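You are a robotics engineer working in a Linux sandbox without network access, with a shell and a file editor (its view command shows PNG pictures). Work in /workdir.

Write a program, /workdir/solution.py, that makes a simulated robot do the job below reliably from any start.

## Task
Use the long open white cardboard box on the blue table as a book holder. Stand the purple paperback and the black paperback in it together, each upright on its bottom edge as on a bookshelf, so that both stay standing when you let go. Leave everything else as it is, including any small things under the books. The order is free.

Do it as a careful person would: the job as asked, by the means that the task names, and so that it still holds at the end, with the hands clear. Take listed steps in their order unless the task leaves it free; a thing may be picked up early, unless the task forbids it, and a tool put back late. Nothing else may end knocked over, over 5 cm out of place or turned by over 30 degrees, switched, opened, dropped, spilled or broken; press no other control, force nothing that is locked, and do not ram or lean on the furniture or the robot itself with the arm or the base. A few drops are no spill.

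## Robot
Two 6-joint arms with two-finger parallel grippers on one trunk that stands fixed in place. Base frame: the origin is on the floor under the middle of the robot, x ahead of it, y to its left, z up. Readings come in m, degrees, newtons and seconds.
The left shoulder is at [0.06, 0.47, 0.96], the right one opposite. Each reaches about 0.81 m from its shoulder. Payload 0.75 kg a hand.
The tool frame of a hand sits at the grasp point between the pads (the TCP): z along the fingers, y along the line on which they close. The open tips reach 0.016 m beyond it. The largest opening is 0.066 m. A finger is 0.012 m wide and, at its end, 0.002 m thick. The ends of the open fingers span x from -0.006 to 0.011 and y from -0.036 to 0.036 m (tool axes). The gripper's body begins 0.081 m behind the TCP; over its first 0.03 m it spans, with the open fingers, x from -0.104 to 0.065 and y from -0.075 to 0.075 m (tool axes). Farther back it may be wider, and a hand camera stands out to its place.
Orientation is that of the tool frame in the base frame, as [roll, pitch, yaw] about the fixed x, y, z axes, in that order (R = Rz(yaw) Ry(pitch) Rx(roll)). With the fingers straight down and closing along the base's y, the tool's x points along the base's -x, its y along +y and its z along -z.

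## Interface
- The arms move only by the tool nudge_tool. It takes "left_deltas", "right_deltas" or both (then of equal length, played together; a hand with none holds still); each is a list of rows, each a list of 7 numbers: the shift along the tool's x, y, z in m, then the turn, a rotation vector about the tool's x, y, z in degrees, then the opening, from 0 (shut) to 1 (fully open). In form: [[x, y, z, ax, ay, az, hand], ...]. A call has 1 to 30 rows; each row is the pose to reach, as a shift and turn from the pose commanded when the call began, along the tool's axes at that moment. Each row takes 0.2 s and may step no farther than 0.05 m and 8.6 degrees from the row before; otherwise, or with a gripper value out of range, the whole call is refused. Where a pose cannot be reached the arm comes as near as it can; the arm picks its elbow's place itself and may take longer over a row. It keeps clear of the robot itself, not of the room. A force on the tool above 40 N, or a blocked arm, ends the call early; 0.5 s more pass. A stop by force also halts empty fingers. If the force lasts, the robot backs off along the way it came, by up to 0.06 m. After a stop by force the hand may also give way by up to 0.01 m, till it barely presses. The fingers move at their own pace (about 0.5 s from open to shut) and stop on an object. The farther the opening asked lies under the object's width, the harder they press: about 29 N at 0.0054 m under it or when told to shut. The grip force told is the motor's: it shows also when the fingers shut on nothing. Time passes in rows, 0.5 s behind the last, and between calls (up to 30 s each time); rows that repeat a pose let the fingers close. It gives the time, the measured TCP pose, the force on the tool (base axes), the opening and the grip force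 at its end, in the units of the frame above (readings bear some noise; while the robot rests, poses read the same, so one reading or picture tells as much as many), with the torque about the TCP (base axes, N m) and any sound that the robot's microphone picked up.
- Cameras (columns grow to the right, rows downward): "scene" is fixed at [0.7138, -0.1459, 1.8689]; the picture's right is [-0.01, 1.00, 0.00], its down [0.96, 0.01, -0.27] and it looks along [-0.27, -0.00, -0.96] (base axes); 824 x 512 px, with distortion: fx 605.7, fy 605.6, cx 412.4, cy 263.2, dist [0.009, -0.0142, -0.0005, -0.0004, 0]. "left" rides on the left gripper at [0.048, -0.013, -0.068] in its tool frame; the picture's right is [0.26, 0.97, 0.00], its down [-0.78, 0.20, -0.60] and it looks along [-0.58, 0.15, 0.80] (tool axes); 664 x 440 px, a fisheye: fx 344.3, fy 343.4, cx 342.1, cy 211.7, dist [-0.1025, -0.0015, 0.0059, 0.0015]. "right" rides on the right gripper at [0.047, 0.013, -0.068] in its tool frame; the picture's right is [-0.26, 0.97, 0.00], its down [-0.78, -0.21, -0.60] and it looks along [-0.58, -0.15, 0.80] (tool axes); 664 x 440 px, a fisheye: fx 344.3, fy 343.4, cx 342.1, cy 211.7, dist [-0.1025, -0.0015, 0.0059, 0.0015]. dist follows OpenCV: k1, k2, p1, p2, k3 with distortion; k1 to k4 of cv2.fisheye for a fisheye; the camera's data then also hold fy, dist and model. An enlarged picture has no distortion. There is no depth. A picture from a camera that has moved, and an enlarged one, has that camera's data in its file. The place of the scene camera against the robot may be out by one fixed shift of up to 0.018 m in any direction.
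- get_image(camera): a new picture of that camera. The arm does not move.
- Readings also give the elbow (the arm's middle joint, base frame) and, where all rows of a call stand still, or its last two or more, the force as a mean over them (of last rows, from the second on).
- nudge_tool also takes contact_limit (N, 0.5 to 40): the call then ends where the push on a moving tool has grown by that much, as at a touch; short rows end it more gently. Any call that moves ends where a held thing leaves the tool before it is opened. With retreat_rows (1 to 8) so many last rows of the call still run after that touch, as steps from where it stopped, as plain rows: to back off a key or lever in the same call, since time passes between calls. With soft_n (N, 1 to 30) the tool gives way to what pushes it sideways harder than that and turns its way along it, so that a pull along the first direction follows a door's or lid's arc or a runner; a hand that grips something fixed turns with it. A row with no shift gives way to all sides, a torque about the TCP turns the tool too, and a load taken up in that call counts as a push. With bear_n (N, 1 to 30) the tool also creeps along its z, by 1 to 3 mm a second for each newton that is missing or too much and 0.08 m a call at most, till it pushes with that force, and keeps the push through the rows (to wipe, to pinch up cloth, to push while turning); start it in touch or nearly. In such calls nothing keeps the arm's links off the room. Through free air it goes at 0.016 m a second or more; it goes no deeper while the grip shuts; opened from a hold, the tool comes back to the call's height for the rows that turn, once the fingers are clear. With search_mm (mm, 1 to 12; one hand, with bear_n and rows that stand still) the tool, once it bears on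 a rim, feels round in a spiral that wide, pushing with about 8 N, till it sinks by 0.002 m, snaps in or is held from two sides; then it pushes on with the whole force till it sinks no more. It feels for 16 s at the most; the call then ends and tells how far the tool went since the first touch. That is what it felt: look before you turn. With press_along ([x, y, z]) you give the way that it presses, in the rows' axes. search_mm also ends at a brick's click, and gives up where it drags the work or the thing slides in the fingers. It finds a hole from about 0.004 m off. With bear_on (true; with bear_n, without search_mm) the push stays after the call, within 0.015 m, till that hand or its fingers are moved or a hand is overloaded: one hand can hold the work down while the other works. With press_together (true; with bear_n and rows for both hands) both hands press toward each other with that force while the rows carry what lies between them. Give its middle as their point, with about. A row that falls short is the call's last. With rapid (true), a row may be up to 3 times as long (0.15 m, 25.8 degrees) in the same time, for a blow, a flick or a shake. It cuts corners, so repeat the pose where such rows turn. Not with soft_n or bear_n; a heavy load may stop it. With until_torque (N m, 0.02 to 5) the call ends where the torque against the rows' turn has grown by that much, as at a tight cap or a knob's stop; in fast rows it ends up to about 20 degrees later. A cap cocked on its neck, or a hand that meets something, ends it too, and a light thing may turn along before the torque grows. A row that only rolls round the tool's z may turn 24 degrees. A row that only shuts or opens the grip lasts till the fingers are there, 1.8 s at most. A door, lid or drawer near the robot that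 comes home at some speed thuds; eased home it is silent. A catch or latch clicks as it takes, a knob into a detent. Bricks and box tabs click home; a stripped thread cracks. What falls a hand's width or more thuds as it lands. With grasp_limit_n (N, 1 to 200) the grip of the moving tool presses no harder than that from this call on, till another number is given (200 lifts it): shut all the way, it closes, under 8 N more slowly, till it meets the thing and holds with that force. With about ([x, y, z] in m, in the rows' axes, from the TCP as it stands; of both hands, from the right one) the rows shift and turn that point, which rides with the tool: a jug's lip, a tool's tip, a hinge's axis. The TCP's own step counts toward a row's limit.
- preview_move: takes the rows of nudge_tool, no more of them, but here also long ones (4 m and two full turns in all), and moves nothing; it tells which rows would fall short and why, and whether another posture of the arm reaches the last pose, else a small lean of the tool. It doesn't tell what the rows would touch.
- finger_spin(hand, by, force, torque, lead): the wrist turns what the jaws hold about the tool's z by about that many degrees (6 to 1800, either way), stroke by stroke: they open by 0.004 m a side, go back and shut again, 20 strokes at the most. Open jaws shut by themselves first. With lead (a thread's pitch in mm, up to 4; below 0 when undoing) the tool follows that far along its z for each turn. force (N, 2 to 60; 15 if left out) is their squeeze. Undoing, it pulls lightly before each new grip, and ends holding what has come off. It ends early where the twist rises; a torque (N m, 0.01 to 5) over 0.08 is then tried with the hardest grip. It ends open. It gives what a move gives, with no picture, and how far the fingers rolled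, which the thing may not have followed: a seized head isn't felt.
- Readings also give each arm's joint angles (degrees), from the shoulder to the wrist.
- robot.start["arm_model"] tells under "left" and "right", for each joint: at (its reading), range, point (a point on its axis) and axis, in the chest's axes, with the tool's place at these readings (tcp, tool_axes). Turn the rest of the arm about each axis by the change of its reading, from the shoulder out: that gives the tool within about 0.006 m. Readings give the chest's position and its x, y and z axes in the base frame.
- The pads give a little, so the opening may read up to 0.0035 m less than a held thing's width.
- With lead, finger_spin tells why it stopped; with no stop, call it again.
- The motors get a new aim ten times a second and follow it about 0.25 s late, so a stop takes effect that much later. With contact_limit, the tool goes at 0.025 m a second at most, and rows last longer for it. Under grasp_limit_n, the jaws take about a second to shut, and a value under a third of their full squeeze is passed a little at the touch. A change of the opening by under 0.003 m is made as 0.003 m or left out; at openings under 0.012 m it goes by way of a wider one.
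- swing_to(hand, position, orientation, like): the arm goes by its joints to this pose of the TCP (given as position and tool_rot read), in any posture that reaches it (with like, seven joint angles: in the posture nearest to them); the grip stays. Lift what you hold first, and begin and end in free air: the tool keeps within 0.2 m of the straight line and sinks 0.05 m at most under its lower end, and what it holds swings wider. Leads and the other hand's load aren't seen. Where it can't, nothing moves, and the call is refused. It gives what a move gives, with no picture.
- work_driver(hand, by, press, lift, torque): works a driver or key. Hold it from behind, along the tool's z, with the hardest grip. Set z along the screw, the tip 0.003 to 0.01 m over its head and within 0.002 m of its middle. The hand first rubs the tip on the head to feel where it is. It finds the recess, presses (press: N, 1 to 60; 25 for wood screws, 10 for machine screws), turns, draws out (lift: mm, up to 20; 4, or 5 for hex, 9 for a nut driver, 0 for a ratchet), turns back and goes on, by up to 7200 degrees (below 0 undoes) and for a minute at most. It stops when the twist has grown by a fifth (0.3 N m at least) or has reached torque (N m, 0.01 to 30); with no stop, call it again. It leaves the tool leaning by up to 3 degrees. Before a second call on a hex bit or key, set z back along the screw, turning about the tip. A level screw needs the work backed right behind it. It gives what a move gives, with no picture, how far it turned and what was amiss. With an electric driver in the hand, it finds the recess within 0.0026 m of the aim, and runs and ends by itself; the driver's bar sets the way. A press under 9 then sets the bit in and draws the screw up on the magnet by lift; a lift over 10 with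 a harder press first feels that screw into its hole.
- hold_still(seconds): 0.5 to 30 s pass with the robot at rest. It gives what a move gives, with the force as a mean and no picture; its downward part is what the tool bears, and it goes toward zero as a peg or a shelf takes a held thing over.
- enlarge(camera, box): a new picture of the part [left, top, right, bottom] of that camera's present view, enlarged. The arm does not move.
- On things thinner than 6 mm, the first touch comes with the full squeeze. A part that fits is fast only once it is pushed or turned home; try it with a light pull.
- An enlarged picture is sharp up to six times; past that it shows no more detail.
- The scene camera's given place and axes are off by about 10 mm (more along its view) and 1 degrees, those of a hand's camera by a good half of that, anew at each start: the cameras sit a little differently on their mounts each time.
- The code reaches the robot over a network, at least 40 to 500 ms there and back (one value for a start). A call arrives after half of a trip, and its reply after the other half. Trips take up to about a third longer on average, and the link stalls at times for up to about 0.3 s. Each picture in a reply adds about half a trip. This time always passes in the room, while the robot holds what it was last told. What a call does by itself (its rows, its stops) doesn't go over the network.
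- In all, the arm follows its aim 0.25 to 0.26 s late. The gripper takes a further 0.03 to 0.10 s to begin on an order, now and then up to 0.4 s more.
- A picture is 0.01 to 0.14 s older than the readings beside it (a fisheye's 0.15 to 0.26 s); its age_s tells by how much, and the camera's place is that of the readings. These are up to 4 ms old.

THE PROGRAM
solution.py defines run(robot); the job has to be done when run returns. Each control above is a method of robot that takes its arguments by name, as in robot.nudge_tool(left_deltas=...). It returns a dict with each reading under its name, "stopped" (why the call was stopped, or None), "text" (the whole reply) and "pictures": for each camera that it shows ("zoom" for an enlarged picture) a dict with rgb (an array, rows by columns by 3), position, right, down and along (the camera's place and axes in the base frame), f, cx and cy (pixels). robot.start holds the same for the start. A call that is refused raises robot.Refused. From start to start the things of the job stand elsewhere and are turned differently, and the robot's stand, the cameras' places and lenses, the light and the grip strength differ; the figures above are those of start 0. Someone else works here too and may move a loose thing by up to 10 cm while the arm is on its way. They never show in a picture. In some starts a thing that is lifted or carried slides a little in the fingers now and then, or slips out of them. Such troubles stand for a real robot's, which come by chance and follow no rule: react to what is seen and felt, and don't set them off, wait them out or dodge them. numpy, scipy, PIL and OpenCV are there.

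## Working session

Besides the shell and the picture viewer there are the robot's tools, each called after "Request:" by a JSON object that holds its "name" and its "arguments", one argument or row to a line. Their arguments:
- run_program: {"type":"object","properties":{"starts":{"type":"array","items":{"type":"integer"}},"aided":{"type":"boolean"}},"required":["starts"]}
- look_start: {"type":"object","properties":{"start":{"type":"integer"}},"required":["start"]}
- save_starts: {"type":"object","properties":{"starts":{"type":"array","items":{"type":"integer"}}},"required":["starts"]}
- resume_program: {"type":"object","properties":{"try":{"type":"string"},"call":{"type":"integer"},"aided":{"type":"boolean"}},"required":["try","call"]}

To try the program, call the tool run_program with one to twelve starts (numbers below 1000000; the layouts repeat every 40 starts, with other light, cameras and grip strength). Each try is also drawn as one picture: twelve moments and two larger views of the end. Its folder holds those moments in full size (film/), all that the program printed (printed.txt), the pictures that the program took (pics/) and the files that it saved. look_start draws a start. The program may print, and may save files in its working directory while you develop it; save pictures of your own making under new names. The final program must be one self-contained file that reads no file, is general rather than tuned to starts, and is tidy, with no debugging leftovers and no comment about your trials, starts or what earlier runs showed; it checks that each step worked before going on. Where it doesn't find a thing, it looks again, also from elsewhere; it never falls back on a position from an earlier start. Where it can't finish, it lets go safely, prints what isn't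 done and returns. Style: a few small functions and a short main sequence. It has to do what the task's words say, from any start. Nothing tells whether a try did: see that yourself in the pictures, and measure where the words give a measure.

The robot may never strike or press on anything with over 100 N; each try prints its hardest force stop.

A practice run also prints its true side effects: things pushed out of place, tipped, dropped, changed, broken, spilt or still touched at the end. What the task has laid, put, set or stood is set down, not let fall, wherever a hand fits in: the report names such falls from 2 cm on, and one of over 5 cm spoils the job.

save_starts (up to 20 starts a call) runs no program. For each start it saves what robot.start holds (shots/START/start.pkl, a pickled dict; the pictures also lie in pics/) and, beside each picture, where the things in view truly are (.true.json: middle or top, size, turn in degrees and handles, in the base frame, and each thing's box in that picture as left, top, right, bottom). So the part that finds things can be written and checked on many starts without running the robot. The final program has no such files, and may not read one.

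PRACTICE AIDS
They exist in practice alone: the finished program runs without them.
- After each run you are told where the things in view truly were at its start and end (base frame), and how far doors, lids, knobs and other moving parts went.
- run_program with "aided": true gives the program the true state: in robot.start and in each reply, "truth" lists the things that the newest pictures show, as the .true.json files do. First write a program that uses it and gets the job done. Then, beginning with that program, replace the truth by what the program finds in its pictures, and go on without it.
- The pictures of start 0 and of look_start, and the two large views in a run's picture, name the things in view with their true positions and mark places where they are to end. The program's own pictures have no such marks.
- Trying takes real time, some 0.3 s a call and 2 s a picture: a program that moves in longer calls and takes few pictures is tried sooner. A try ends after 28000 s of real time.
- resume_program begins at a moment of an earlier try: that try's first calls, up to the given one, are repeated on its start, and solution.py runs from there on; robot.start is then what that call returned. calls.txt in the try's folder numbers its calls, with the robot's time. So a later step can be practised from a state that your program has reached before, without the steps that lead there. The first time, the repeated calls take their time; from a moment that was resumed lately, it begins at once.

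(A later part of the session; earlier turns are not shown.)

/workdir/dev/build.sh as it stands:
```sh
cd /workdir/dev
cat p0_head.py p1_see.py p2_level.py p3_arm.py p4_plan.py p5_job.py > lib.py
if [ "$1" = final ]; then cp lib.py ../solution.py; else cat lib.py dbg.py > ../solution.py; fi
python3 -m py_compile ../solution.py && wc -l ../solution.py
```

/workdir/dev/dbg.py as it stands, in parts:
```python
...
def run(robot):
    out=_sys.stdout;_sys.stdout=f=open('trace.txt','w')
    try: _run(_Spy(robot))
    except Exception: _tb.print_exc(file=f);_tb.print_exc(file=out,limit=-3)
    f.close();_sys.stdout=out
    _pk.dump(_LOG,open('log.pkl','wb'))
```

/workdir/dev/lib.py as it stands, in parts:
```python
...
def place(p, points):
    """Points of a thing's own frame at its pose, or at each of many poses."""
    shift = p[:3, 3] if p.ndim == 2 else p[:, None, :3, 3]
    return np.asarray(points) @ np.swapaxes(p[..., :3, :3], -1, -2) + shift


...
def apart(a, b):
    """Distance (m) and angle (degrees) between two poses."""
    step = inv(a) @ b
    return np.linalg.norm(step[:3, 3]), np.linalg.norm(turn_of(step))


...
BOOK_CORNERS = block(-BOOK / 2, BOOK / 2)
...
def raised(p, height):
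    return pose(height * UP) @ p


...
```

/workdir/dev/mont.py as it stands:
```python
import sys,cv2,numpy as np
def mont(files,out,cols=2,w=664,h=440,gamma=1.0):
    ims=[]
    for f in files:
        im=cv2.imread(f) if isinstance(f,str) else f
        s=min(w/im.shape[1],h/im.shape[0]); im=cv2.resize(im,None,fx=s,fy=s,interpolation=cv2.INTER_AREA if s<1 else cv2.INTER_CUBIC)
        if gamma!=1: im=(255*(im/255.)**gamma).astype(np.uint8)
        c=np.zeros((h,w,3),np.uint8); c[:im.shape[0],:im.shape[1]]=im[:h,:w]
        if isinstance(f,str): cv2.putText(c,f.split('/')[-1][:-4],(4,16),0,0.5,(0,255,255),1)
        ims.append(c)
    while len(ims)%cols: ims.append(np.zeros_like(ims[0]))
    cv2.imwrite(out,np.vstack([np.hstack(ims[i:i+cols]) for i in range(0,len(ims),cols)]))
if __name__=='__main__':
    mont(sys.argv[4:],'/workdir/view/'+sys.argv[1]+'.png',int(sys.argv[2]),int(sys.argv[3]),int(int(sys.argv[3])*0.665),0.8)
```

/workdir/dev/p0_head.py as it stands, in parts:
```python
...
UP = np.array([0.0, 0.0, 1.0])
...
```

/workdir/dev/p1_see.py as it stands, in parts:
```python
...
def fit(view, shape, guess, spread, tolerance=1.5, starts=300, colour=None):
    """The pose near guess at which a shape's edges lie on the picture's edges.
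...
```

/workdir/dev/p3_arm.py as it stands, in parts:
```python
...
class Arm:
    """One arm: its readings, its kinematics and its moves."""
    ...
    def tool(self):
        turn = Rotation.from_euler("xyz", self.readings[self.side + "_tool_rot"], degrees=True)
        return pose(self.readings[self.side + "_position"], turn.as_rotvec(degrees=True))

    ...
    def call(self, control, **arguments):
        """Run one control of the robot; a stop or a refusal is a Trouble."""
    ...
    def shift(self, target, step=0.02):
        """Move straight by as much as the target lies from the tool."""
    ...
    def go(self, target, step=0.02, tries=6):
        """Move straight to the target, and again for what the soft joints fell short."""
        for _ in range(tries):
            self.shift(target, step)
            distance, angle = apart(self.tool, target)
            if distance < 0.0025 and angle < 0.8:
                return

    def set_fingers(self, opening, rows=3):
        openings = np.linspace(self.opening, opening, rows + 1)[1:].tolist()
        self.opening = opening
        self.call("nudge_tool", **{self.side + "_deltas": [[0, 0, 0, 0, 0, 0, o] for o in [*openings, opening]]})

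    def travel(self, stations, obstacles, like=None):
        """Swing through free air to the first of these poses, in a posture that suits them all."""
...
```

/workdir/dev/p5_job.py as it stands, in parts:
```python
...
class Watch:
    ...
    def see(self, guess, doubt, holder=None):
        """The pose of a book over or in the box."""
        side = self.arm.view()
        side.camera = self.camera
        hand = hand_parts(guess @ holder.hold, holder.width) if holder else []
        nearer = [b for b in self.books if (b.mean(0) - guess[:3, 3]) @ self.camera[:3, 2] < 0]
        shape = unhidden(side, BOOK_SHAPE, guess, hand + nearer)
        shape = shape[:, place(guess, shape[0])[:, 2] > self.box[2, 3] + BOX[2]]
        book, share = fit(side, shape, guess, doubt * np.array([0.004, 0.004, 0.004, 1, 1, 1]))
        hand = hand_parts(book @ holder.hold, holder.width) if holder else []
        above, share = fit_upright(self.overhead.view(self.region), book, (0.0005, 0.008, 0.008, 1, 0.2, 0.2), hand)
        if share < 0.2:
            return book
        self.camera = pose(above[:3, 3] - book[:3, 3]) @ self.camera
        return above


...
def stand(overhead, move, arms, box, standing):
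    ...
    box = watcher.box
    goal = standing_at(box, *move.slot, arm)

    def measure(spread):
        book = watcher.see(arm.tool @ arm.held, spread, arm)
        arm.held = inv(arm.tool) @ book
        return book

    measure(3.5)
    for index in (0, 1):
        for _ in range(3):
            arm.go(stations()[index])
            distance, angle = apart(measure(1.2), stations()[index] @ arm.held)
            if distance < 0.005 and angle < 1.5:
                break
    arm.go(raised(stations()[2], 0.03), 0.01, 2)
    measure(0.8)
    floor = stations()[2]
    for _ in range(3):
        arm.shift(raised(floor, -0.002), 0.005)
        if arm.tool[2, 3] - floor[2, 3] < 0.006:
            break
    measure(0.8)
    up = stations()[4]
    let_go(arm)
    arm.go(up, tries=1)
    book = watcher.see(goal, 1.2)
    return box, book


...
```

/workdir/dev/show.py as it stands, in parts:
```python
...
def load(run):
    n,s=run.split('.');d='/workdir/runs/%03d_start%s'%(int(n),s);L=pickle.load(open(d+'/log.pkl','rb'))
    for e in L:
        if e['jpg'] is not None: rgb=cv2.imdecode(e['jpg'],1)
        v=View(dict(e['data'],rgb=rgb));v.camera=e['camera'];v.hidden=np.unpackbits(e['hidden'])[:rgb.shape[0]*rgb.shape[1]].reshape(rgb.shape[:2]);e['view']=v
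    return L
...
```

View /workdir/view/a.png

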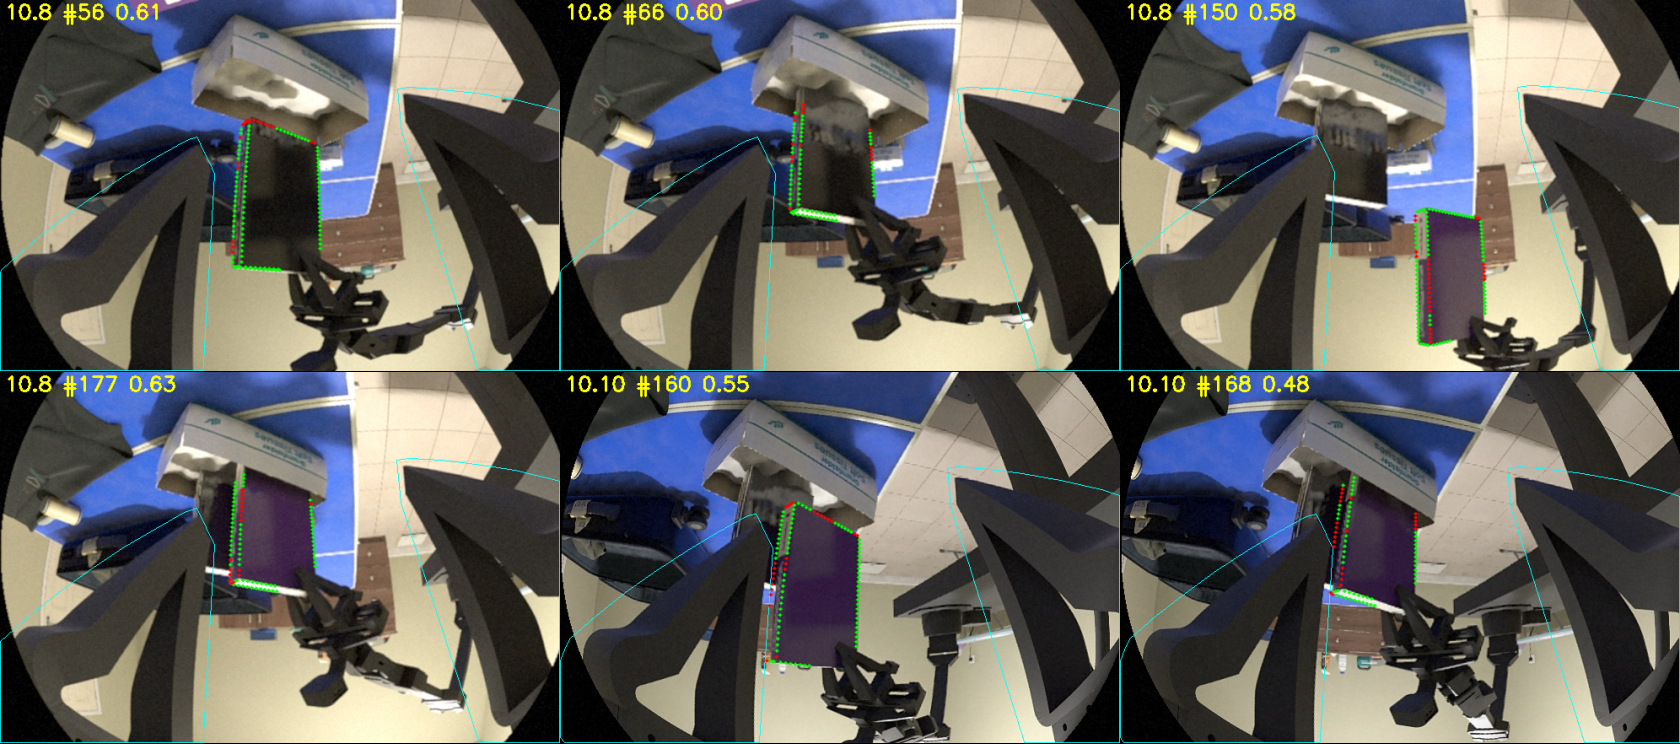

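```bash
cd /workdir/dev; cat > t_tilt.py <<'EOF'
from show import *
np.set_printoptions(suppress=True,linewidth=200,precision=1)
for run in sys.argv[1:]:
    for e in load(run):
        if e['who']!='see': continue
        bs=[t for t in e['truth'] if t['name']=='paperback']
        t=min(bs,key=lambda t:np.linalg.norm(np.array(t['centre'])-e['pose'][:3,3]))
        ext=(t['foot_top_z'][1]-t['foot_top_z'][0])
        out=[]
        for sp in (e['spread'],(0.008,0.008,0.008,3,3,3)):
            p,sh=fit(e['view'],e['shape'],e['guess'],sp)
            z=place(p,BOOK_CORNERS)[:,2]
            out.append('sh %.2f lean %s ext %.0f'%(sh,np.degrees(p[2,1:3]),1000*np.ptp(z)))
        print(run,e['data']['call'],'true tilt',t['tilt'],'ext %.0f'%(ext*1000),'|',' | '.join(out))
EOF
python3 t_tilt.py 10.8 10.10 10.2; python3 -c "
from show import *
print([e for e in load('10.8') if e['who']=='see'][-3]['truth'][:3])"
```

```text
10.8 39 true tilt 3 ext 184 | sh 0.77 lean [-3.2 -0.4] ext 184 | sh 0.75 lean [-2.9 -0.1] ext 183
10.8 43 true tilt 0 ext 178 | sh 0.71 lean [-0.4  0.1] ext 179 | sh 0.74 lean [-1.5 -0.7] ext 181
10.8 48 true tilt 3 ext 183 | sh 0.75 lean [ 0.9 -0.9] ext 180 | sh 0.77 lean [ 0.8 -1.3] ext 180
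10.8 56 true tilt 4 ext 185 | sh 0.61 lean [ 1.4 -1.4] ext 181 | sh 0.64 lean [ 1.5 -2.5] ext 182
10.8 62 true tilt 3 ext 184 | sh 0.70 lean [ 0.  -0.4] ext 178 | sh 0.71 lean [-0.1 -0.7] ext 178
10.8 66 true tilt 4 ext 184 | sh 0.60 lean [0.  0.3] ext 178 | sh 0.64 lean [1.  1.6] ext 180
10.8 69 true tilt 3 ext 182 | sh 0.56 lean [-0.2  0.1] ext 179 | sh 0.59 lean [0.8 1.2] ext 180
10.8 75 true tilt 0 ext 178 | sh 0.66 lean [-0.5 -0.1] ext 179 | sh 0.66 lean [-0.8 -0.2] ext 180
10.8 146 true tilt 5 ext 188 | sh 0.56 lean [ 2.3 -2.3] ext 183 | sh 0.40 lean [ 1.6 -0.8] ext 181
10.8 150 true tilt 3 ext 184 | sh 0.58 lean [ 0.4 -0. ] ext 179 | sh 0.58 lean [0.5 0. ] ext 179
10.8 158 true tilt 3 ext 183 | sh 0.56 lean [ 0.6 -0.8] ext 179 | sh 0.58 lean [ 0.4 -1.4] ext 179
10.8 166 true tilt 3 ext 183 | sh 0.54 lean [ 1.5 -1. ] ext 181 | sh 0.54 lean [ 2.1 -1.1] ext 182
10.8 173 true tilt 4 ext 184 | sh 0.63 lean [ 0.1 -0.2] ext 178 | sh 0.63 lean [ 0.  -0.2] ext 178
10.8 177 true tilt 3 ext 184 | sh 0.63 lean [-0.   0.2] ext 178 | sh 0.67 lean [0.7 1.4] ext 180
10.8 180 true tilt 3 ext 183 | sh 0.67 lean [-0.2  0.2] ext 178 | sh 0.69 lean [0.8 0.9] ext 180
10.8 186 true tilt 0 ext 178 | sh 0.68 lean [-0.7 -0.1] ext 179 | sh 0.69 lean [-1.  -0.3] ext 180
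10.10 38 true tilt 8 ext 190 | sh 0.77 lean [-5.1 -1.1] ext 188 | sh 0.74 lean [-4.9 -0.4] ext 187
10.10 42 true tilt 3 ext 182 | sh 0.74 lean [-0.1 -0.5] ext 178 | sh 0.77 lean [-0.9 -1.6] ext 180
10.10 45 true tilt 2 ext 180 | sh 0.57 lean [0.1 0. ] ext 178 | sh 0.68 lean [-2.1 -2.7] ext 183
10.10 53 true tilt 2 ext 180 | sh 0.62 lean [-0.2 -0.2] ext 178 | sh 0.64 lean [-0.7 -1. ] ext 180
10.10 60 true tilt 2 ext 179 | sh 0.62 lean [ 0.2 -0.1] ext 178 | sh 0.63 lean [-0.2 -0.9] ext 179
10.10 64 true tilt 1 ext 179 | sh 0.80 lean [-0.3  0.1] ext 179 | sh 0.80 lean [-0.6 -0.2] ext 179
10.10 67 true tilt 2 ext 179 | sh 0.78 lean [-0.4 -0.2] ext 179 | sh 0.81 lean [-0.5 -0.5] ext 179
10.10 73 true tilt 0 ext 178 | sh 0.80 lean [-0.4  0.1] ext 179 | sh 0.80 lean [-0.6  0.3] ext 179
10.10 143 true tilt 6 ext 187 | sh 0.77 lean [ 2.7 -3.5] ext 184 | sh 0.35 lean [ 1.5 -2.4] ext 182
10.10 148 true tilt 2 ext 181 | sh 0.72 lean [-0.3  0.2] ext 179 | sh 0.72 lean [-0.4 -0.1] ext 179
10.10 152 true tilt 1 ext 181 | sh 0.58 lean [-0.3 -1. ] ext 179 | sh 0.64 lean [ 0.3 -0.8] ext 179
10.10 160 true tilt 2 ext 182 | sh 0.55 lean [ 2.  -0.5] ext 182 | sh 0.58 lean [ 2.4 -0.4] ext 183
10.10 164 true tilt 2 ext 179 | sh 0.62 lean [ 0.3 -0.2] ext 179 | sh 0.64 lean [0.6 0.1] ext 179
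10.10 168 true tilt 5 ext 187 | sh 0.48 lean [0.3 0.1] ext 179 | sh 0.57 lean [2.  0.7] ext 182
10.10 171 true tilt 4 ext 185 | sh 0.48 lean [-0.2 -0.3] ext 179 | sh 0.57 lean [1.4 0.4] ext 181
10.10 177 true tilt 0 ext 178 | sh 0.56 lean [-0.4 -0.1] ext 179 | sh 0.61 lean [-1.6 -1.3] ext 182
10.2 37 true tilt 1 ext 181 | sh 0.76 lean [ 0.8 -0.6] ext 180 | sh 0.76 lean [ 0.8 -0.6] ext 180
10.2 42 true tilt 1 ext 180 | sh 0.76 lean [-0.  0.] ext 178 | sh 0.77 lean [0.  0.1] ext 178
10.2 50 true tilt 1 ext 181 | sh 0.69 lean [ 1.3 -0.3] ext 181 | sh 0.68 lean [ 1.4 -0.5] ext 181
10.2 53 true tilt 1 ext 179 | sh 0.70 lean [ 0.6 -0.3] ext 179 | sh 0.70 lean [ 0.6 -0.3] ext 179
10.2 57 true tilt 5 ext 187 | sh 0.36 lean [0.3 0.2] ext 179 | sh 0.61 lean [4.2 0.7] ext 186
10.2 60 true tilt 4 ext 186 | sh 0.39 lean [0.1 0.2] ext 178 | sh 0.55 lean [3.6 0.9] ext 185
10.2 66 true tilt 0 ext 178 | sh 0.53 lean [-0.2 -0. ] ext 178 | sh 0.55 lean [-0.3 -0. ] ext 179
10.2 135 true tilt 1 ext 179 | sh 0.60 lean [-1.6  0.7] ext 181 | sh 0.51 lean [1.5 0.2] ext 181
10.2 139 true tilt 2 ext 181 | sh 0.64 lean [ 0.1 -0.1] ext 178 | sh 0.63 lean [-0.2 -0.5] ext 179
10.2 142 true tilt 2 ext 181 | sh 0.61 lean [-0.1 -0.7] ext 178 | sh 0.62 lean [ 1.9 -1.7] ext 182
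10.2 146 true tilt 2 ext 181 | sh 0.75 lean [0.1 0. ] ext 178 | sh 0.76 lean [0.3 0.3] ext 179
10.2 149 true tilt 2 ext 180 | sh 0.70 lean [-0.2  0.1] ext 179 | sh 0.72 lean [0.3 0.4] ext 179
10.2 155 true tilt 0 ext 178 | sh 0.75 lean [-0.3 -0.4] ext 179 | sh 0.75 lean [-0.5 -0.9] ext 179
[{'name': 'paperback', 'centre': [0.525, -0.017, 0.84], 'size': [0.022, 0.112, 0.178], 'yaw': 40.0, 'tilt': 3, 'foot_top_z': [0.748, 0.932]}, {'name': 'tissue box', 'centre': [0.569, -0.029, 0.756], 'size': [0.232, 0.118, 0.072], 'yaw': -51.0, 'tilt': 0, 'foot_top_z': [0.72, 0.792]}, {'name': 'paperback', 'centre': [0.591, -0.005, 0.812], 'size': [0.022, 0.112, 0.178], 'yaw': 39.0, 'tilt': 0, 'foot_top_z': [0.723, 0.901]}]
```

```bash
cd /workdir/dev; sed -n '/#143 /,/#150 /p' ../runs/010_start7/trace.txt | grep -v '^      fit' | cut -c1-200; cat p0_head.py p1_see.py p2_level.py p3_arm.py > ../solution.py; cat >> ../solution.py <<'EOF'

def run(robot):
    np.set_printoptions(suppress=True, linewidth=220, precision=4)
    readings = dict(robot.start); readings.update(robot.hold_still(seconds=0.5))
    arm = Arm(robot, "right", readings); arm.opening = 0
    def show(tag):
        T = robot.get_image(camera="left")["truth"]
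        print(tag, readings["time_s"], arm.tool[:3, 3], readings["right_ft_force"], [(t["centre"], t["tilt"], t["foot_top_z"]) for t in T if t["name"] == "paperback" and t["centre"][1] > -0.15])
    show("start")
    for n in (3, 3, 6):
        down = (-UP @ arm.tool[:3, :3]).tolist()
        r = robot.nudge_tool(right_deltas=[[0, 0, 0, 0, 0, 0, 0]] * 15, bear_n=n, press_along=down)
        readings.update(r)
        print([l for l in r["text"].split("\n") if not l.startswith(("left", "right_", "chest"))], r["stopped"])
        show("bear %d" % n)
    arm.set_fingers(0.8, 8)
    show("open")
EOF
```

```text
   #143 t157 r shift<go<stand<run p[ 0.449 -0.119  0.929] q[ 56  22  99 -61  45  96] F[2 3 4] w0.0216  
#144 left pap[ 0.484 -0.126  0.854] y-93 t1 f0.764 tis[ 0.516 -0.154  0.756] y178 t0 f0.720 pap[ 0.512 -0.175  0.812] y-92 t0 f0.723
#145 scene pap[ 0.484 -0.126  0.853] y-93 t1 f0.764 tis[ 0.516 -0.154  0.756] y178 t0 f0.720 pap[ 0.512 -0.175  0.812] y-92 t0 f0.723
   #146 t160 r shift<stand<run<run p[ 0.45  -0.118  0.897] q[ 56  25 101 -67  42 103] F[1 5 4] w0.0216  
#147 left pap[ 0.486 -0.124  0.823] y-92 t2 f0.733 tis[ 0.516 -0.154  0.756] y178 t0 f0.720 pap[ 0.512 -0.175  0.812] y-92 t0 f0.723
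#148 scene pap[ 0.486 -0.124  0.822] y-92 t2 f0.733 tis[ 0.516 -0.154  0.756] y178 t0 f0.720 pap[ 0.512 -0.175  0.812] y-92 t0 f0.723
   #149 t163 r set_fingers<let_go<stand<run p[ 0.45  -0.119  0.895] q[ 56  25 102 -67  42 103] F[ 0 -1  2] w0.0528  
   #150 t165 r shift<go<let_go<stand p[ 0.391 -0.12   0.938] q[ 63  16 106 -61  50 100] F[ 8 14 -4] w0.0528  
```

Request:
{"name": "resume_program", "arguments": {
  "try": "runs/010_start7",
  "call": 145,
  "aided": true
}}

```text
start 7: the program ran to its end; ended at 173 s after 10 calls; force stops 0; side effects: paperback is still touched; picture: runs/011_start7/film.png
truly, at the start (base frame, m): paperback middle [0.501, -0.288, 0.799], turned 88.0 degrees; tissue box middle [0.516, -0.154, 0.756], turned 178.0 degrees; paperback middle [0.5, 0.207, 0.799], turned 88.0 degrees; soap box middle [0.5, 0.2, 0.771], turned 180.0 degrees; power bank middle [0.5, 0.2, 0.746], turned -180.0 degrees; wallet middle [0.5, 0.2, 0.729], turned 180.0 degrees; back left wheel middle [0.678, 0.149, 0.754], turned to -0.0 degrees (shut 0.0, open 360.0); back left castor middle [0.698, 0.139, 0.754], turned to 2.2 degrees (shut 0.0, open 360.0); soap box middle [0.5, -0.3, 0.737], turned 180.0 degrees
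truly, at the end (base frame, m): paperback middle [0.488, -0.124, 0.812], turned -93.0 degrees; tissue box middle [0.516, -0.154, 0.756], turned 178.0 degrees; paperback middle [0.512, -0.175, 0.812], turned -92.0 degrees; soap box middle [0.5, 0.2, 0.771], turned 180.0 degrees; soap box middle [0.5, -0.3, 0.771], turned 180.0 degrees; power bank middle [0.5, 0.2, 0.746], turned 180.0 degrees; soap box middle [0.5, -0.3, 0.737], turned 180.0 degrees; wallet middle [0.5, 0.2, 0.729], turned 180.0 degrees; back left wheel middle [0.678, 0.149, 0.754], turned to -0.0 degrees (shut 0.0, open 360.0); back left castor middle [0.698, 0.139, 0.754], turned to 2.2 degrees (shut 0.0, open 360.0); back right wheel middle [0.678, 0.445, 0.754], turned to 0.0 degrees (shut 0.0, open 360.0)
truly, parts that move: back left wheel turns from 0 (shut) to 360 (open) degrees: -0 at the start, -0 to -0 on the way, -0 at the end; back left castor turns from 0 (shut) to 360 (open) degrees: 2.2 at the start, 2.2 to 2.2 on the way, 2.2 at the end; back right wheel turns from 0 (shut) to 360 (open) degrees: 0 at the start, 0 to 0 on the way, 0 at the end; lid inner castor turns from 0 (shut) to 360 (open) degrees: 1.9 at the start, 1.9 to 1.9 on the way, 1.9 at the end
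start 158.3 [ 0.4488 -0.119   0.9282] [0.8, 2.5, 4.0] [([0.484, -0.126, 0.853], 1, [0.763, 0.943])]
['time_s: 162.0', "right joints allow a turn about the tool's z of: [70.0, -280.0]"] None
bear 3 162.0 [ 0.4502 -0.1189  0.8868] [0.5, 4.1, 4.3] [([0.486, -0.126, 0.812], 1, [0.723, 0.902])]
['time_s: 165.7', "right joints allow a turn about the tool's z of: [70.0, -280.0]"] None
bear 3 165.7 [ 0.4511 -0.1184  0.8863] [0.6, 3.3, 7.2] [([0.488, -0.125, 0.812], 1, [0.723, 0.901])]
['time_s: 169.4', "right joints allow a turn about the tool's z of: [70.0, -280.0]"] None
bear 6 169.4 [ 0.4512 -0.1183  0.8862] [-0.1, 2.8, 7.8] [([0.488, -0.125, 0.812], 1, [0.723, 0.901])]
open 172.7 [ 0.4504 -0.1186  0.8801] [0.3, -1.6, 4.2] [([0.488, -0.124, 0.812], 0, [0.723, 0.901])]
```

```bash
cd /workdir/dev; python3 - <<'EOF'
s=open('p3_arm.py').read()
s=s.replace('''    def set_fingers(self''','''    def lower(self, seconds):
        """Creep straight down for that long, or till what is held rests on something."""
        self.call("nudge_tool", bear_n=3, press_along=(-UP @ self.tool[:3, :3]).tolist(),
                  **{self.side + "_deltas": [[0, 0, 0, 0, 0, 0, self.opening]] * round(5 * seconds)})

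    def set_fingers(self''')
s=s.replace('''        """Move straight to the target, and again for what the soft joints fell short."""
        for _ in range(tries):
            self.shift(target, step)
''','''        """Move straight to the target, and again for what the soft joints fell short.

        Near full stretch the joints' friction alone can read as a force, so one stop is borne.
        """
        stops = 0
        for _ in range(tries):
            try:
                self.shift(target, step)
            except Trouble:
                stops += 1
                if stops > 1:
                    raise
''')
open('p3_arm.py','w').write(s)
s=open('p5_job.py').read()
old=s[s.index("    measure(3.5)"):s.index("    up = stations()[4]")]
new='''    measure(3.5)
    for index in (0, 1):
        for _ in range(3):
            arm.go(stations()[index], tries=4)
            distance, angle = apart(measure(2), stations()[index] @ arm.held)
            if distance < 0.007 and angle < 2:
                break
    arm.go(raised(stations()[2], 0.03), 0.01, 2)
    measure(2)
    arm.lower(4)
    measure(2)
'''
s=s.replace(old,new)
s=s.replace("doubt * np.array([0.004, 0.004, 0.004, 1, 1, 1])","doubt * np.array([0.003, 0.003, 0.003, 1, 1, 1])")
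open('p5_job.py','w').write(s)
s=open('dbg.py').read()
s=s.replace("except Exception: _tb.print_exc(file=f);_tb.print_exc(file=out,limit=-3)","except Exception as e: _tb.print_exc(file=f);print(repr(e)[:200],'<'.join(x.name for x in _tb.extract_tb(e.__traceback__)[::-1]),file=out)")
open('dbg.py','w').write(s)
EOF
sh build.sh
```

```text
911 ../solution.py
```

Request:
{"name": "run_program", "arguments": {
  "starts": [11,12,13,14,15,16,17,18,19,20,21,22],
  "aided": true
}}

```text
start 11: the program ran to its end; ended at 194 s after 167 calls; force stops 0; side effects: none; picture: runs/012_start11/film.png
truly, at the start (base frame, m): paperback middle [0.501, -0.238, 0.799], turned 88.0 degrees; tissue box middle [0.527, -0.067, 0.756], turned -168.0 degrees; paperback middle [0.5, 0.257, 0.799], turned 88.0 degrees; soap box middle [0.5, 0.25, 0.771], turned -180.0 degrees; power bank middle [0.5, 0.25, 0.746], turned -180.0 degrees; wallet middle [0.5, 0.25, 0.729], turned -180.0 degrees
truly, at the end (base frame, m): paperback middle [0.494, -0.059, 0.812], turned -80.0 degrees; tissue box middle [0.527, -0.067, 0.756], turned -168.0 degrees; paperback middle [0.534, -0.098, 0.812], turned -81.0 degrees
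truly, parts that move: lid inner wheel turns from 0 (shut) to 360 (open) degrees: 0 at the start, 0 to 0 on the way, 0 at the end; lid inner castor turns from 0 (shut) to 360 (open) degrees: 1.9 at the start, 1.9 to 1.9 on the way, 1.9 at the end; back right wheel turns from 0 (shut) to 360 (open) degrees: 0 at the start, 0 to 0 on the way, 0 at the end; back right castor turns from 0 (shut) to 360 (open) degrees: -2.2 at the start, -2.2 to -2.2 on the way, -2.2 at the end; back left wheel turns from 0 (shut) to 360 (open) degrees: -0 at the start, -0 to -0 on the way, -0 at the end; back left castor turns from 0 (shut) to 360 (open) degrees: 2.2 at the start, 2.2 to 2.2 on the way, 2.2 at the end

start 12: the program ran to its end; ended at 65 s after 53 calls; force stops 0; side effects: paperback is still touched; picture: runs/012_start12/film.png
truly, at the start (base frame, m): paperback middle [0.551, -0.238, 0.799], turned 88.0 degrees; tissue box middle [0.487, 0.1, 0.756], turned 178.0 degrees; paperback middle [0.55, 0.257, 0.799], turned 88.0 degrees; soap box middle [0.55, 0.25, 0.771], turned 180.0 degrees; power bank middle [0.55, 0.25, 0.746], turned -180.0 degrees; soap box middle [0.55, -0.25, 0.737], turned 180.0 degrees; wallet middle [0.55, 0.25, 0.729], turned 180.0 degrees
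truly, at the end (base frame, m): paperback middle [0.577, -0.008, 1.017], turned 1.0 degrees; tissue box middle [0.487, 0.1, 0.756], turned 178.0 degrees; paperback middle [0.55, 0.257, 0.799], turned 88.0 degrees; soap box middle [0.55, -0.25, 0.771], turned 180.0 degrees; soap box middle [0.55, 0.25, 0.771], turned 180.0 degrees; soap box middle [0.55, -0.25, 0.737], turned -180.0 degrees; power bank middle [0.55, 0.25, 0.746], turned -180.0 degrees; wallet middle [0.55, 0.25, 0.729], turned 180.0 degrees; back left wheel middle [0.728, 0.199, 0.754], turned to -0.0 degrees (shut 0.0, open 360.0); back left castor middle [0.748, 0.189, 0.754], turned to 2.2 degrees (shut 0.0, open 360.0)
truly, parts that move: back left wheel turns from 0 (shut) to 360 (open) degrees: -0 at the start, -0 to -0 on the way, -0 at the end; back left castor turns from 0 (shut) to 360 (open) degrees: 2.2 at the start, 2.2 to 2.2 on the way, 2.2 at the end; back right wheel turns from 0 (shut) to 360 (open) degrees: 0 at the start, 0 to 0 on the way, 0 at the end; back right castor turns from 0 (shut) to 360 (open) degrees: -2.2 at the start, -2.2 to -2.2 on the way, -2.2 at the end
Trouble('the right arm stopped: stopped in row 4 (left hand): the held thing left the tool; the commanded pose is now the measured one') call<set_fingers<let_go<hand_over<run<run

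start 13: the program ran to its end; ended at 110 s after 83 calls; force stops 0; side effects: paperback is still touched; picture: runs/012_start13/film.png
truly, at the start (base frame, m): paperback middle [0.551, -0.188, 0.799], turned 88.0 degrees; tissue box middle [0.473, 0.022, 0.756], turned 101.0 degrees; paperback middle [0.55, 0.307, 0.799], turned 88.0 degrees; soap box middle [0.55, -0.2, 0.737], turned 180.0 degrees; soap box middle [0.55, 0.3, 0.771], turned 180.0 degrees
truly, at the end (base frame, m): paperback middle [0.548, -0.189, 0.815], turned 180.0 degrees; tissue box middle [0.473, 0.022, 0.756], turned 101.0 degrees; paperback middle [0.497, 0.022, 0.812], turned 11.0 degrees; soap box middle [0.552, -0.2, 0.771], turned 180.0 degrees; soap box middle [0.551, -0.2, 0.737], turned 180.0 degrees
truly, parts that move: lid inner wheel turns from 0 (shut) to 360 (open) degrees: 0 at the start, 0 to 0 on the way, 0 at the end; lid inner castor turns from 0 (shut) to 360 (open) degrees: 1.9 at the start, 1.9 to 1.9 on the way, 1.9 at the end; back right wheel turns from 0 (shut) to 360 (open) degrees: 0 at the start, 0 to 0 on the way, 0 at the end; back right castor turns from 0 (shut) to 360 (open) degrees: -2.2 at the start, -2.2 to -2.2 on the way, -2.2 at the end; back left wheel turns from 0 (shut) to 360 (open) degrees: -0 at the start, -0 to -0 on the way, -0 at the end; back left castor turns from 0 (shut) to 360 (open) degrees: 2.2 at the start, 2.2 to 2.2 on the way, 2.2 at the end
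Trouble('the right hand does not hold the book') check_grip<grasp<run<run

start 14: the program ran to its end; ended at 200 s after 164 calls; force stops 0; side effects: none; picture: runs/012_start14/film.png
truly, at the start (base frame, m): paperback middle [0.601, -0.238, 0.799], turned 88.0 degrees; tissue box middle [0.638, -0.073, 0.756], turned 176.0 degrees; paperback middle [0.6, 0.257, 0.799], turned 88.0 degrees; power bank middle [0.6, 0.25, 0.746], turned -180.0 degrees
truly, at the end (base frame, m): paperback middle [0.642, -0.104, 0.812], turned -92.0 degrees; tissue box middle [0.638, -0.073, 0.756], turned 177.0 degrees; paperback middle [0.608, -0.057, 0.812], turned -95.0 degrees
truly, parts that move: back right wheel turns from 0 (shut) to 360 (open) degrees: 0 at the start, 0 to 0 on the way, 0 at the end; back right castor turns from 0 (shut) to 360 (open) degrees: -2.2 at the start, -2.2 to -2.2 on the way, -2.2 at the end; back left wheel turns from 0 (shut) to 360 (open) degrees: -0 at the start, -0 to -0 on the way, -0 at the end; back left castor turns from 0 (shut) to 360 (open) degrees: 2.2 at the start, 2.2 to 2.2 on the way, 2.2 at the end; lid inner wheel turns from 0 (shut) to 360 (open) degrees: 0 at the start, 0 to 0 on the way, 0 at the end; lid inner castor turns from 0 (shut) to 360 (open) degrees: 1.9 at the start, 1.9 to 1.9 on the way, 1.9 at the end

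start 15: the program ran to its end; ended at 208 s after 175 calls; force stops 0; side effects: none; picture: runs/012_start15/film.png
truly, at the start (base frame, m): paperback middle [0.551, -0.189, 0.799], turned 110.0 degrees; tissue box middle [0.541, -0.006, 0.756], turned 108.0 degrees; paperback middle [0.55, 0.307, 0.799], turned 88.0 degrees; power bank middle [0.55, 0.3, 0.746], turned -180.0 degrees; wallet middle [0.55, 0.3, 0.729], turned 180.0 degrees
truly, at the end (base frame, m): paperback middle [0.564, 0.035, 0.812], turned 19.0 degrees; tissue box middle [0.543, -0.008, 0.756], turned 108.0 degrees; paperback middle [0.515, 0.007, 0.812], turned 18.0 degrees
truly, parts that move: back left wheel turns from 0 (shut) to 360 (open) degrees: -0 at the start, -0 to -0 on the way, -0 at the end; back right wheel turns from 0 (shut) to 360 (open) degrees: 0 at the start, 0 to 0 on the way, 0 at the end; back left castor turns from 0 (shut) to 360 (open) degrees: 2.2 at the start, 2.2 to 2.2 on the way, 2.2 at the end; back right castor turns from 0 (shut) to 360 (open) degrees: -2.2 at the start, -2.2 to -2.2 on the way, -2.2 at the end; lid inner wheel turns from 0 (shut) to 360 (open) degrees: 0 at the start, 0 to 0 on the way, 0 at the end

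start 16: the program ran to its end; ended at 57 s after 51 calls; force stops 0; side effects: paperback is still touched; picture: runs/012_start16/film.png
truly, at the start (base frame, m): paperback middle [0.551, -0.288, 0.799], turned 88.0 degrees; tissue box middle [0.544, -0.021, 0.756], turned -142.0 degrees; paperback middle [0.55, 0.207, 0.799], turned 88.0 degrees; power bank middle [0.55, 0.2, 0.746], turned -180.0 degrees; wallet middle [0.55, 0.2, 0.729], turned 180.0 degrees
truly, at the end (base frame, m): paperback middle [0.551, -0.288, 0.799], turned 88.0 degrees; tissue box middle [0.544, -0.021, 0.756], turned -142.0 degrees; paperback middle [0.552, -0.018, 1.001], turned -81.0 degrees; soap box middle [0.55, 0.2, 0.771], turned -180.0 degrees; power bank middle [0.55, 0.2, 0.746], turned 180.0 degrees; wallet middle [0.55, 0.2, 0.729], turned 180.0 degrees; back left wheel middle [0.728, 0.149, 0.754], turned to -0.0 degrees (shut 0.0, open 360.0); back left castor middle [0.748, 0.139, 0.754], turned to 2.2 degrees (shut 0.0, open 360.0); soap box middle [0.55, -0.3, 0.771], turned 180.0 degrees; soap box middle [0.55, -0.3, 0.737], turned 180.0 degrees
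truly, parts that move: lid inner wheel turns from 0 (shut) to 360 (open) degrees: 0 at the start, 0 to 0 on the way, 0 at the end; lid inner castor turns from 0 (shut) to 360 (open) degrees: 1.9 at the start, 1.9 to 1.9 on the way, 1.9 at the end; back right wheel turns from 0 (shut) to 360 (open) degrees: 0 at the start, 0 to 0 on the way, 0 at the end; back right castor turns from 0 (shut) to 360 (open) degrees: -2.2 at the start, -2.2 to -2.2 on the way, -2.2 at the end; lid outer wheel turns from 0 (shut) to 360 (open) degrees: -0 at the start, -0 to -0 on the way, -0 at the end; back left wheel turns from 0 (shut) to 360 (open) degrees: -0 at the start, -0 to -0 on the way, -0 at the end; back left castor turns from 0 (shut) to 360 (open) degrees: 2.2 at the start, 2.2 to 2.2 on the way, 2.2 at the end
Trouble('the right hand does not hold the book') check_grip<grasp<hand_over<run<run

start 17: the program ran to its end; ended at 198 s after 177 calls; force stops 0; side effects: soap box was pushed out of place; tissue box was pushed out of place; picture: runs/012_start17/film.png
truly, at the start (base frame, m): paperback middle [0.551, -0.239, 0.802], turned -93.0 degrees; tissue box middle [0.598, -0.079, 0.756], turned -94.0 degrees; paperback middle [0.55, 0.257, 0.799], turned 88.0 degrees; soap box middle [0.55, 0.25, 0.771], turned 180.0 degrees
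truly, at the end (base frame, m): paperback middle [0.571, -0.197, 0.796], turned -19.0 degrees; tissue box middle [0.622, -0.177, 0.756], turned -109.0 degrees; paperback middle [0.634, -0.174, 0.772], turned -19.0 degrees; soap box middle [0.536, -0.329, 0.771], turned 150.0 degrees
truly, parts that move: back right wheel turns from 0 (shut) to 360 (open) degrees: 0 at the start, 0 to 0 on the way, 0 at the end; back right castor turns from 0 (shut) to 360 (open) degrees: -2.2 at the start, -2.2 to -2.2 on the way, -2.2 at the end; back left wheel turns from 0 (shut) to 360 (open) degrees: -0 at the start, -0 to -0 on the way, -0 at the end; lid inner wheel turns from 0 (shut) to 360 (open) degrees: 0 at the start, 0 to 0 on the way, 0 at the end; back left castor turns from 0 (shut) to 360 (open) degrees: 2.2 at the start, 2.2 to 2.2 on the way, 2.2 at the end; lid outer wheel turns from 0 (shut) to 360 (open) degrees: -0 at the start, -0 to -0 on the way, -0 at the end; lid inner castor turns from 0 (shut) to 360 (open) degrees: 1.9 at the start, 1.9 to 1.9 on the way, 1.9 at the end; grey lint roller roll turns from 0 (shut) to 360 (open) degrees: -0.7 at the start, -0.7 to -0.7 on the way, -0.7 at the end

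start 18: the program ran to its end; ended at 159 s after 149 calls; force stops 0; side effects: none; picture: runs/012_start18/film.png
truly, at the start (base frame, m): paperback middle [0.551, -0.238, 0.799], turned 88.0 degrees; tissue box middle [0.547, -0.087, 0.756], turned -26.0 degrees; paperback middle [0.55, 0.257, 0.799], turned 88.0 degrees; power bank middle [0.55, 0.25, 0.746], turned -180.0 degrees; wallet middle [0.55, 0.25, 0.729], turned 180.0 degrees
truly, at the end (base frame, m): paperback middle [0.537, -0.107, 0.812], turned -116.0 degrees; tissue box middle [0.547, -0.087, 0.756], turned -26.0 degrees; paperback middle [0.53, -0.046, 0.812], turned 62.0 degrees
truly, parts that move: back right wheel turns from 0 (shut) to 360 (open) degrees: 0 at the start, 0 to 0 on the way, 0 at the end; back right castor turns from 0 (shut) to 360 (open) degrees: -2.2 at the start, -2.2 to -2.2 on the way, -2.2 at the end; lid inner wheel turns from 0 (shut) to 360 (open) degrees: 0 at the start, 0 to 0 on the way, 0 at the end; back left wheel turns from 0 (shut) to 360 (open) degrees: -0 at the start, -0 to -0 on the way, -0 at the end; lid inner castor turns from 0 (shut) to 360 (open) degrees: 1.9 at the start, 1.9 to 1.9 on the way, 1.9 at the end; back left castor turns from 0 (shut) to 360 (open) degrees: 2.2 at the start, 2.2 to 2.2 on the way, 2.2 at the end

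start 19: the program ran to its end; ended at 183 s after 134 calls; force stops 0; side effects: none; picture: runs/012_start19/film.png
truly, at the start (base frame, m): paperback middle [0.551, -0.238, 0.799], turned 88.0 degrees; tissue box middle [0.58, 0.051, 0.756], turned -160.0 degrees; paperback middle [0.55, 0.257, 0.799], turned 88.0 degrees; soap box middle [0.55, 0.25, 0.771], turned 180.0 degrees; soap box middle [0.55, -0.25, 0.737], turned 180.0 degrees; power bank middle [0.55, 0.25, 0.746], turned -180.0 degrees; wallet middle [0.55, 0.25, 0.729], turned 180.0 degrees
truly, at the end (base frame, m): paperback middle [0.589, 0.026, 0.812], turned -71.0 degrees; tissue box middle [0.58, 0.051, 0.756], turned -160.0 degrees; paperback middle [0.544, 0.063, 0.812], turned 109.0 degrees
truly, parts that move: back right wheel turns from 0 (shut) to 360 (open) degrees: 0 at the start, 0 to 0 on the way, 0 at the end; back right castor turns from 0 (shut) to 360 (open) degrees: -2.2 at the start, -2.2 to -2.2 on the way, -2.2 at the end; lid inner wheel turns from 0 (shut) to 360 (open) degrees: 0 at the start, 0 to 0 on the way, 0 at the end; lid inner castor turns from 0 (shut) to 360 (open) degrees: 1.9 at the start, 1.9 to 1.9 on the way, 1.9 at the end; back left wheel turns from 0 (shut) to 360 (open) degrees: -0 at the start, -0 to -0 on the way, -0 at the end; back left castor turns from 0 (shut) to 360 (open) degrees: 2.2 at the start, 2.2 to 2.2 on the way, 2.2 at the end

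start 20: the program ran to its end; ended at 149 s after 141 calls; force stops 0; side effects: none; picture: runs/012_start20/film.png
truly, at the start (base frame, m): paperback middle [0.501, -0.288, 0.799], turned 88.0 degrees; tissue box middle [0.434, -0.087, 0.756], turned 129.0 degrees; paperback middle [0.5, 0.207, 0.799], turned 88.0 degrees; soap box middle [0.5, -0.3, 0.771], turned 180.0 degrees; power bank middle [0.5, 0.2, 0.746], turned -180.0 degrees; soap box middle [0.5, -0.3, 0.737], turned 180.0 degrees; wallet middle [0.5, 0.2, 0.729], turned 180.0 degrees; back left wheel middle [0.678, 0.149, 0.754], turned to -0.0 degrees (shut 0.0, open 360.0); back left castor middle [0.698, 0.139, 0.754], turned to 2.2 degrees (shut 0.0, open 360.0)
truly, at the end (base frame, m): paperback middle [0.409, -0.115, 0.812], turned 42.0 degrees; tissue box middle [0.434, -0.087, 0.756], turned 129.0 degrees; paperback middle [0.429, -0.055, 0.812], turned 39.0 degrees; soap box middle [0.5, -0.3, 0.771], turned 180.0 degrees
truly, parts that move: back left wheel turns from 0 (shut) to 360 (open) degrees: -0 at the start, -0 to -0 on the way, -0 at the end; back left castor turns from 0 (shut) to 360 (open) degrees: 2.2 at the start, 2.2 to 2.2 on the way, 2.2 at the end; back right wheel turns from 0 (shut) to 360 (open) degrees: 0 at the start, 0 to 0 on the way, 0 at the end; lid inner wheel turns from 0 (shut) to 360 (open) degrees: 0 at the start, 0 to 0 on the way, 0 at the end; lid inner castor turns from 0 (shut) to 360 (open) degrees: 1.9 at the start, 1.9 to 1.9 on the way, 1.9 at the end; back right castor turns from 0 (shut) to 360 (open) degrees: -2.2 at the start, -2.2 to -2.2 on the way, -2.2 at the end; lid outer wheel turns from 0 (shut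) to 360 (open) degrees: -0 at the start, -0 to -0 on the way, -0 at the end

start 21: the program ran to its end; ended at 232 s after 176 calls; force stops 0; side effects: none; picture: runs/012_start21/film.png
truly, at the start (base frame, m): paperback middle [0.601, -0.288, 0.799], turned 88.0 degrees; tissue box middle [0.539, -0.067, 0.756], turned -47.0 degrees; paperback middle [0.6, 0.207, 0.799], turned 88.0 degrees; power bank middle [0.6, 0.2, 0.746], turned -180.0 degrees; wallet middle [0.6, 0.2, 0.729], turned 180.0 degrees
truly, at the end (base frame, m): paperback middle [0.495, -0.05, 0.812], turned 43.0 degrees; tissue box middle [0.539, -0.067, 0.756], turned -47.0 degrees; paperback middle [0.564, -0.041, 0.812], turned 44.0 degrees
truly, parts that move: lid inner wheel turns from 0 (shut) to 360 (open) degrees: 0 at the start, 0 to 0 on the way, 0 at the end; lid inner castor turns from 0 (shut) to 360 (open) degrees: 1.9 at the start, 1.9 to 1.9 on the way, 1.9 at the end; back right wheel turns from 0 (shut) to 360 (open) degrees: 0 at the start, 0 to 0 on the way, 0 at the end; back right castor turns from 0 (shut) to 360 (open) degrees: -2.2 at the start, -2.2 to -2.2 on the way, -2.2 at the end; back left wheel turns from 0 (shut) to 360 (open) degrees: -0 at the start, -0 to -0 on the way, -0 at the end; back left castor turns from 0 (shut) to 360 (open) degrees: 2.2 at the start, 2.2 to 2.2 on the way, 2.2 at the end

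start 22: the program ran to its end; ended at 175 s after 123 calls; force stops 0; side effects: none; picture: runs/012_start22/film.png
truly, at the start (base frame, m): paperback middle [0.551, -0.188, 0.799], turned 88.0 degrees; tissue box middle [0.585, 0.005, 0.756], turned -176.0 degrees; paperback middle [0.55, 0.307, 0.799], turned 88.0 degrees; power bank middle [0.55, 0.3, 0.746], turned -180.0 degrees; wallet middle [0.55, 0.3, 0.729], turned -180.0 degrees
truly, at the end (base frame, m): paperback middle [0.594, -0.029, 0.812], turned -85.0 degrees; tissue box middle [0.585, 0.005, 0.756], turned -176.0 degrees; paperback middle [0.556, 0.033, 0.812], turned 92.0 degrees
truly, parts that move: back right wheel turns from 0 (shut) to 360 (open) degrees: 0 at the start, 0 to 0 on the way, 0 at the end; back right castor turns from 0 (shut) to 360 (open) degrees: -2.2 at the start, -2.2 to -2.2 on the way, -2.2 at the end; back left wheel turns from 0 (shut) to 360 (open) degrees: -0 at the start, -0 to -0 on the way, -0 at the end; back left castor turns from 0 (shut) to 360 (open) degrees: 2.2 at the start, 2.2 to 2.2 on the way, 2.2 at the end; lid inner wheel turns from 0 (shut) to 360 (open) degrees: 0 at the start, 0 to 0 on the way, 0 at the end; lid inner castor turns from 0 (shut) to 360 (open) degrees: 1.9 at the start, 1.9 to 1.9 on the way, 1.9 at the end
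```

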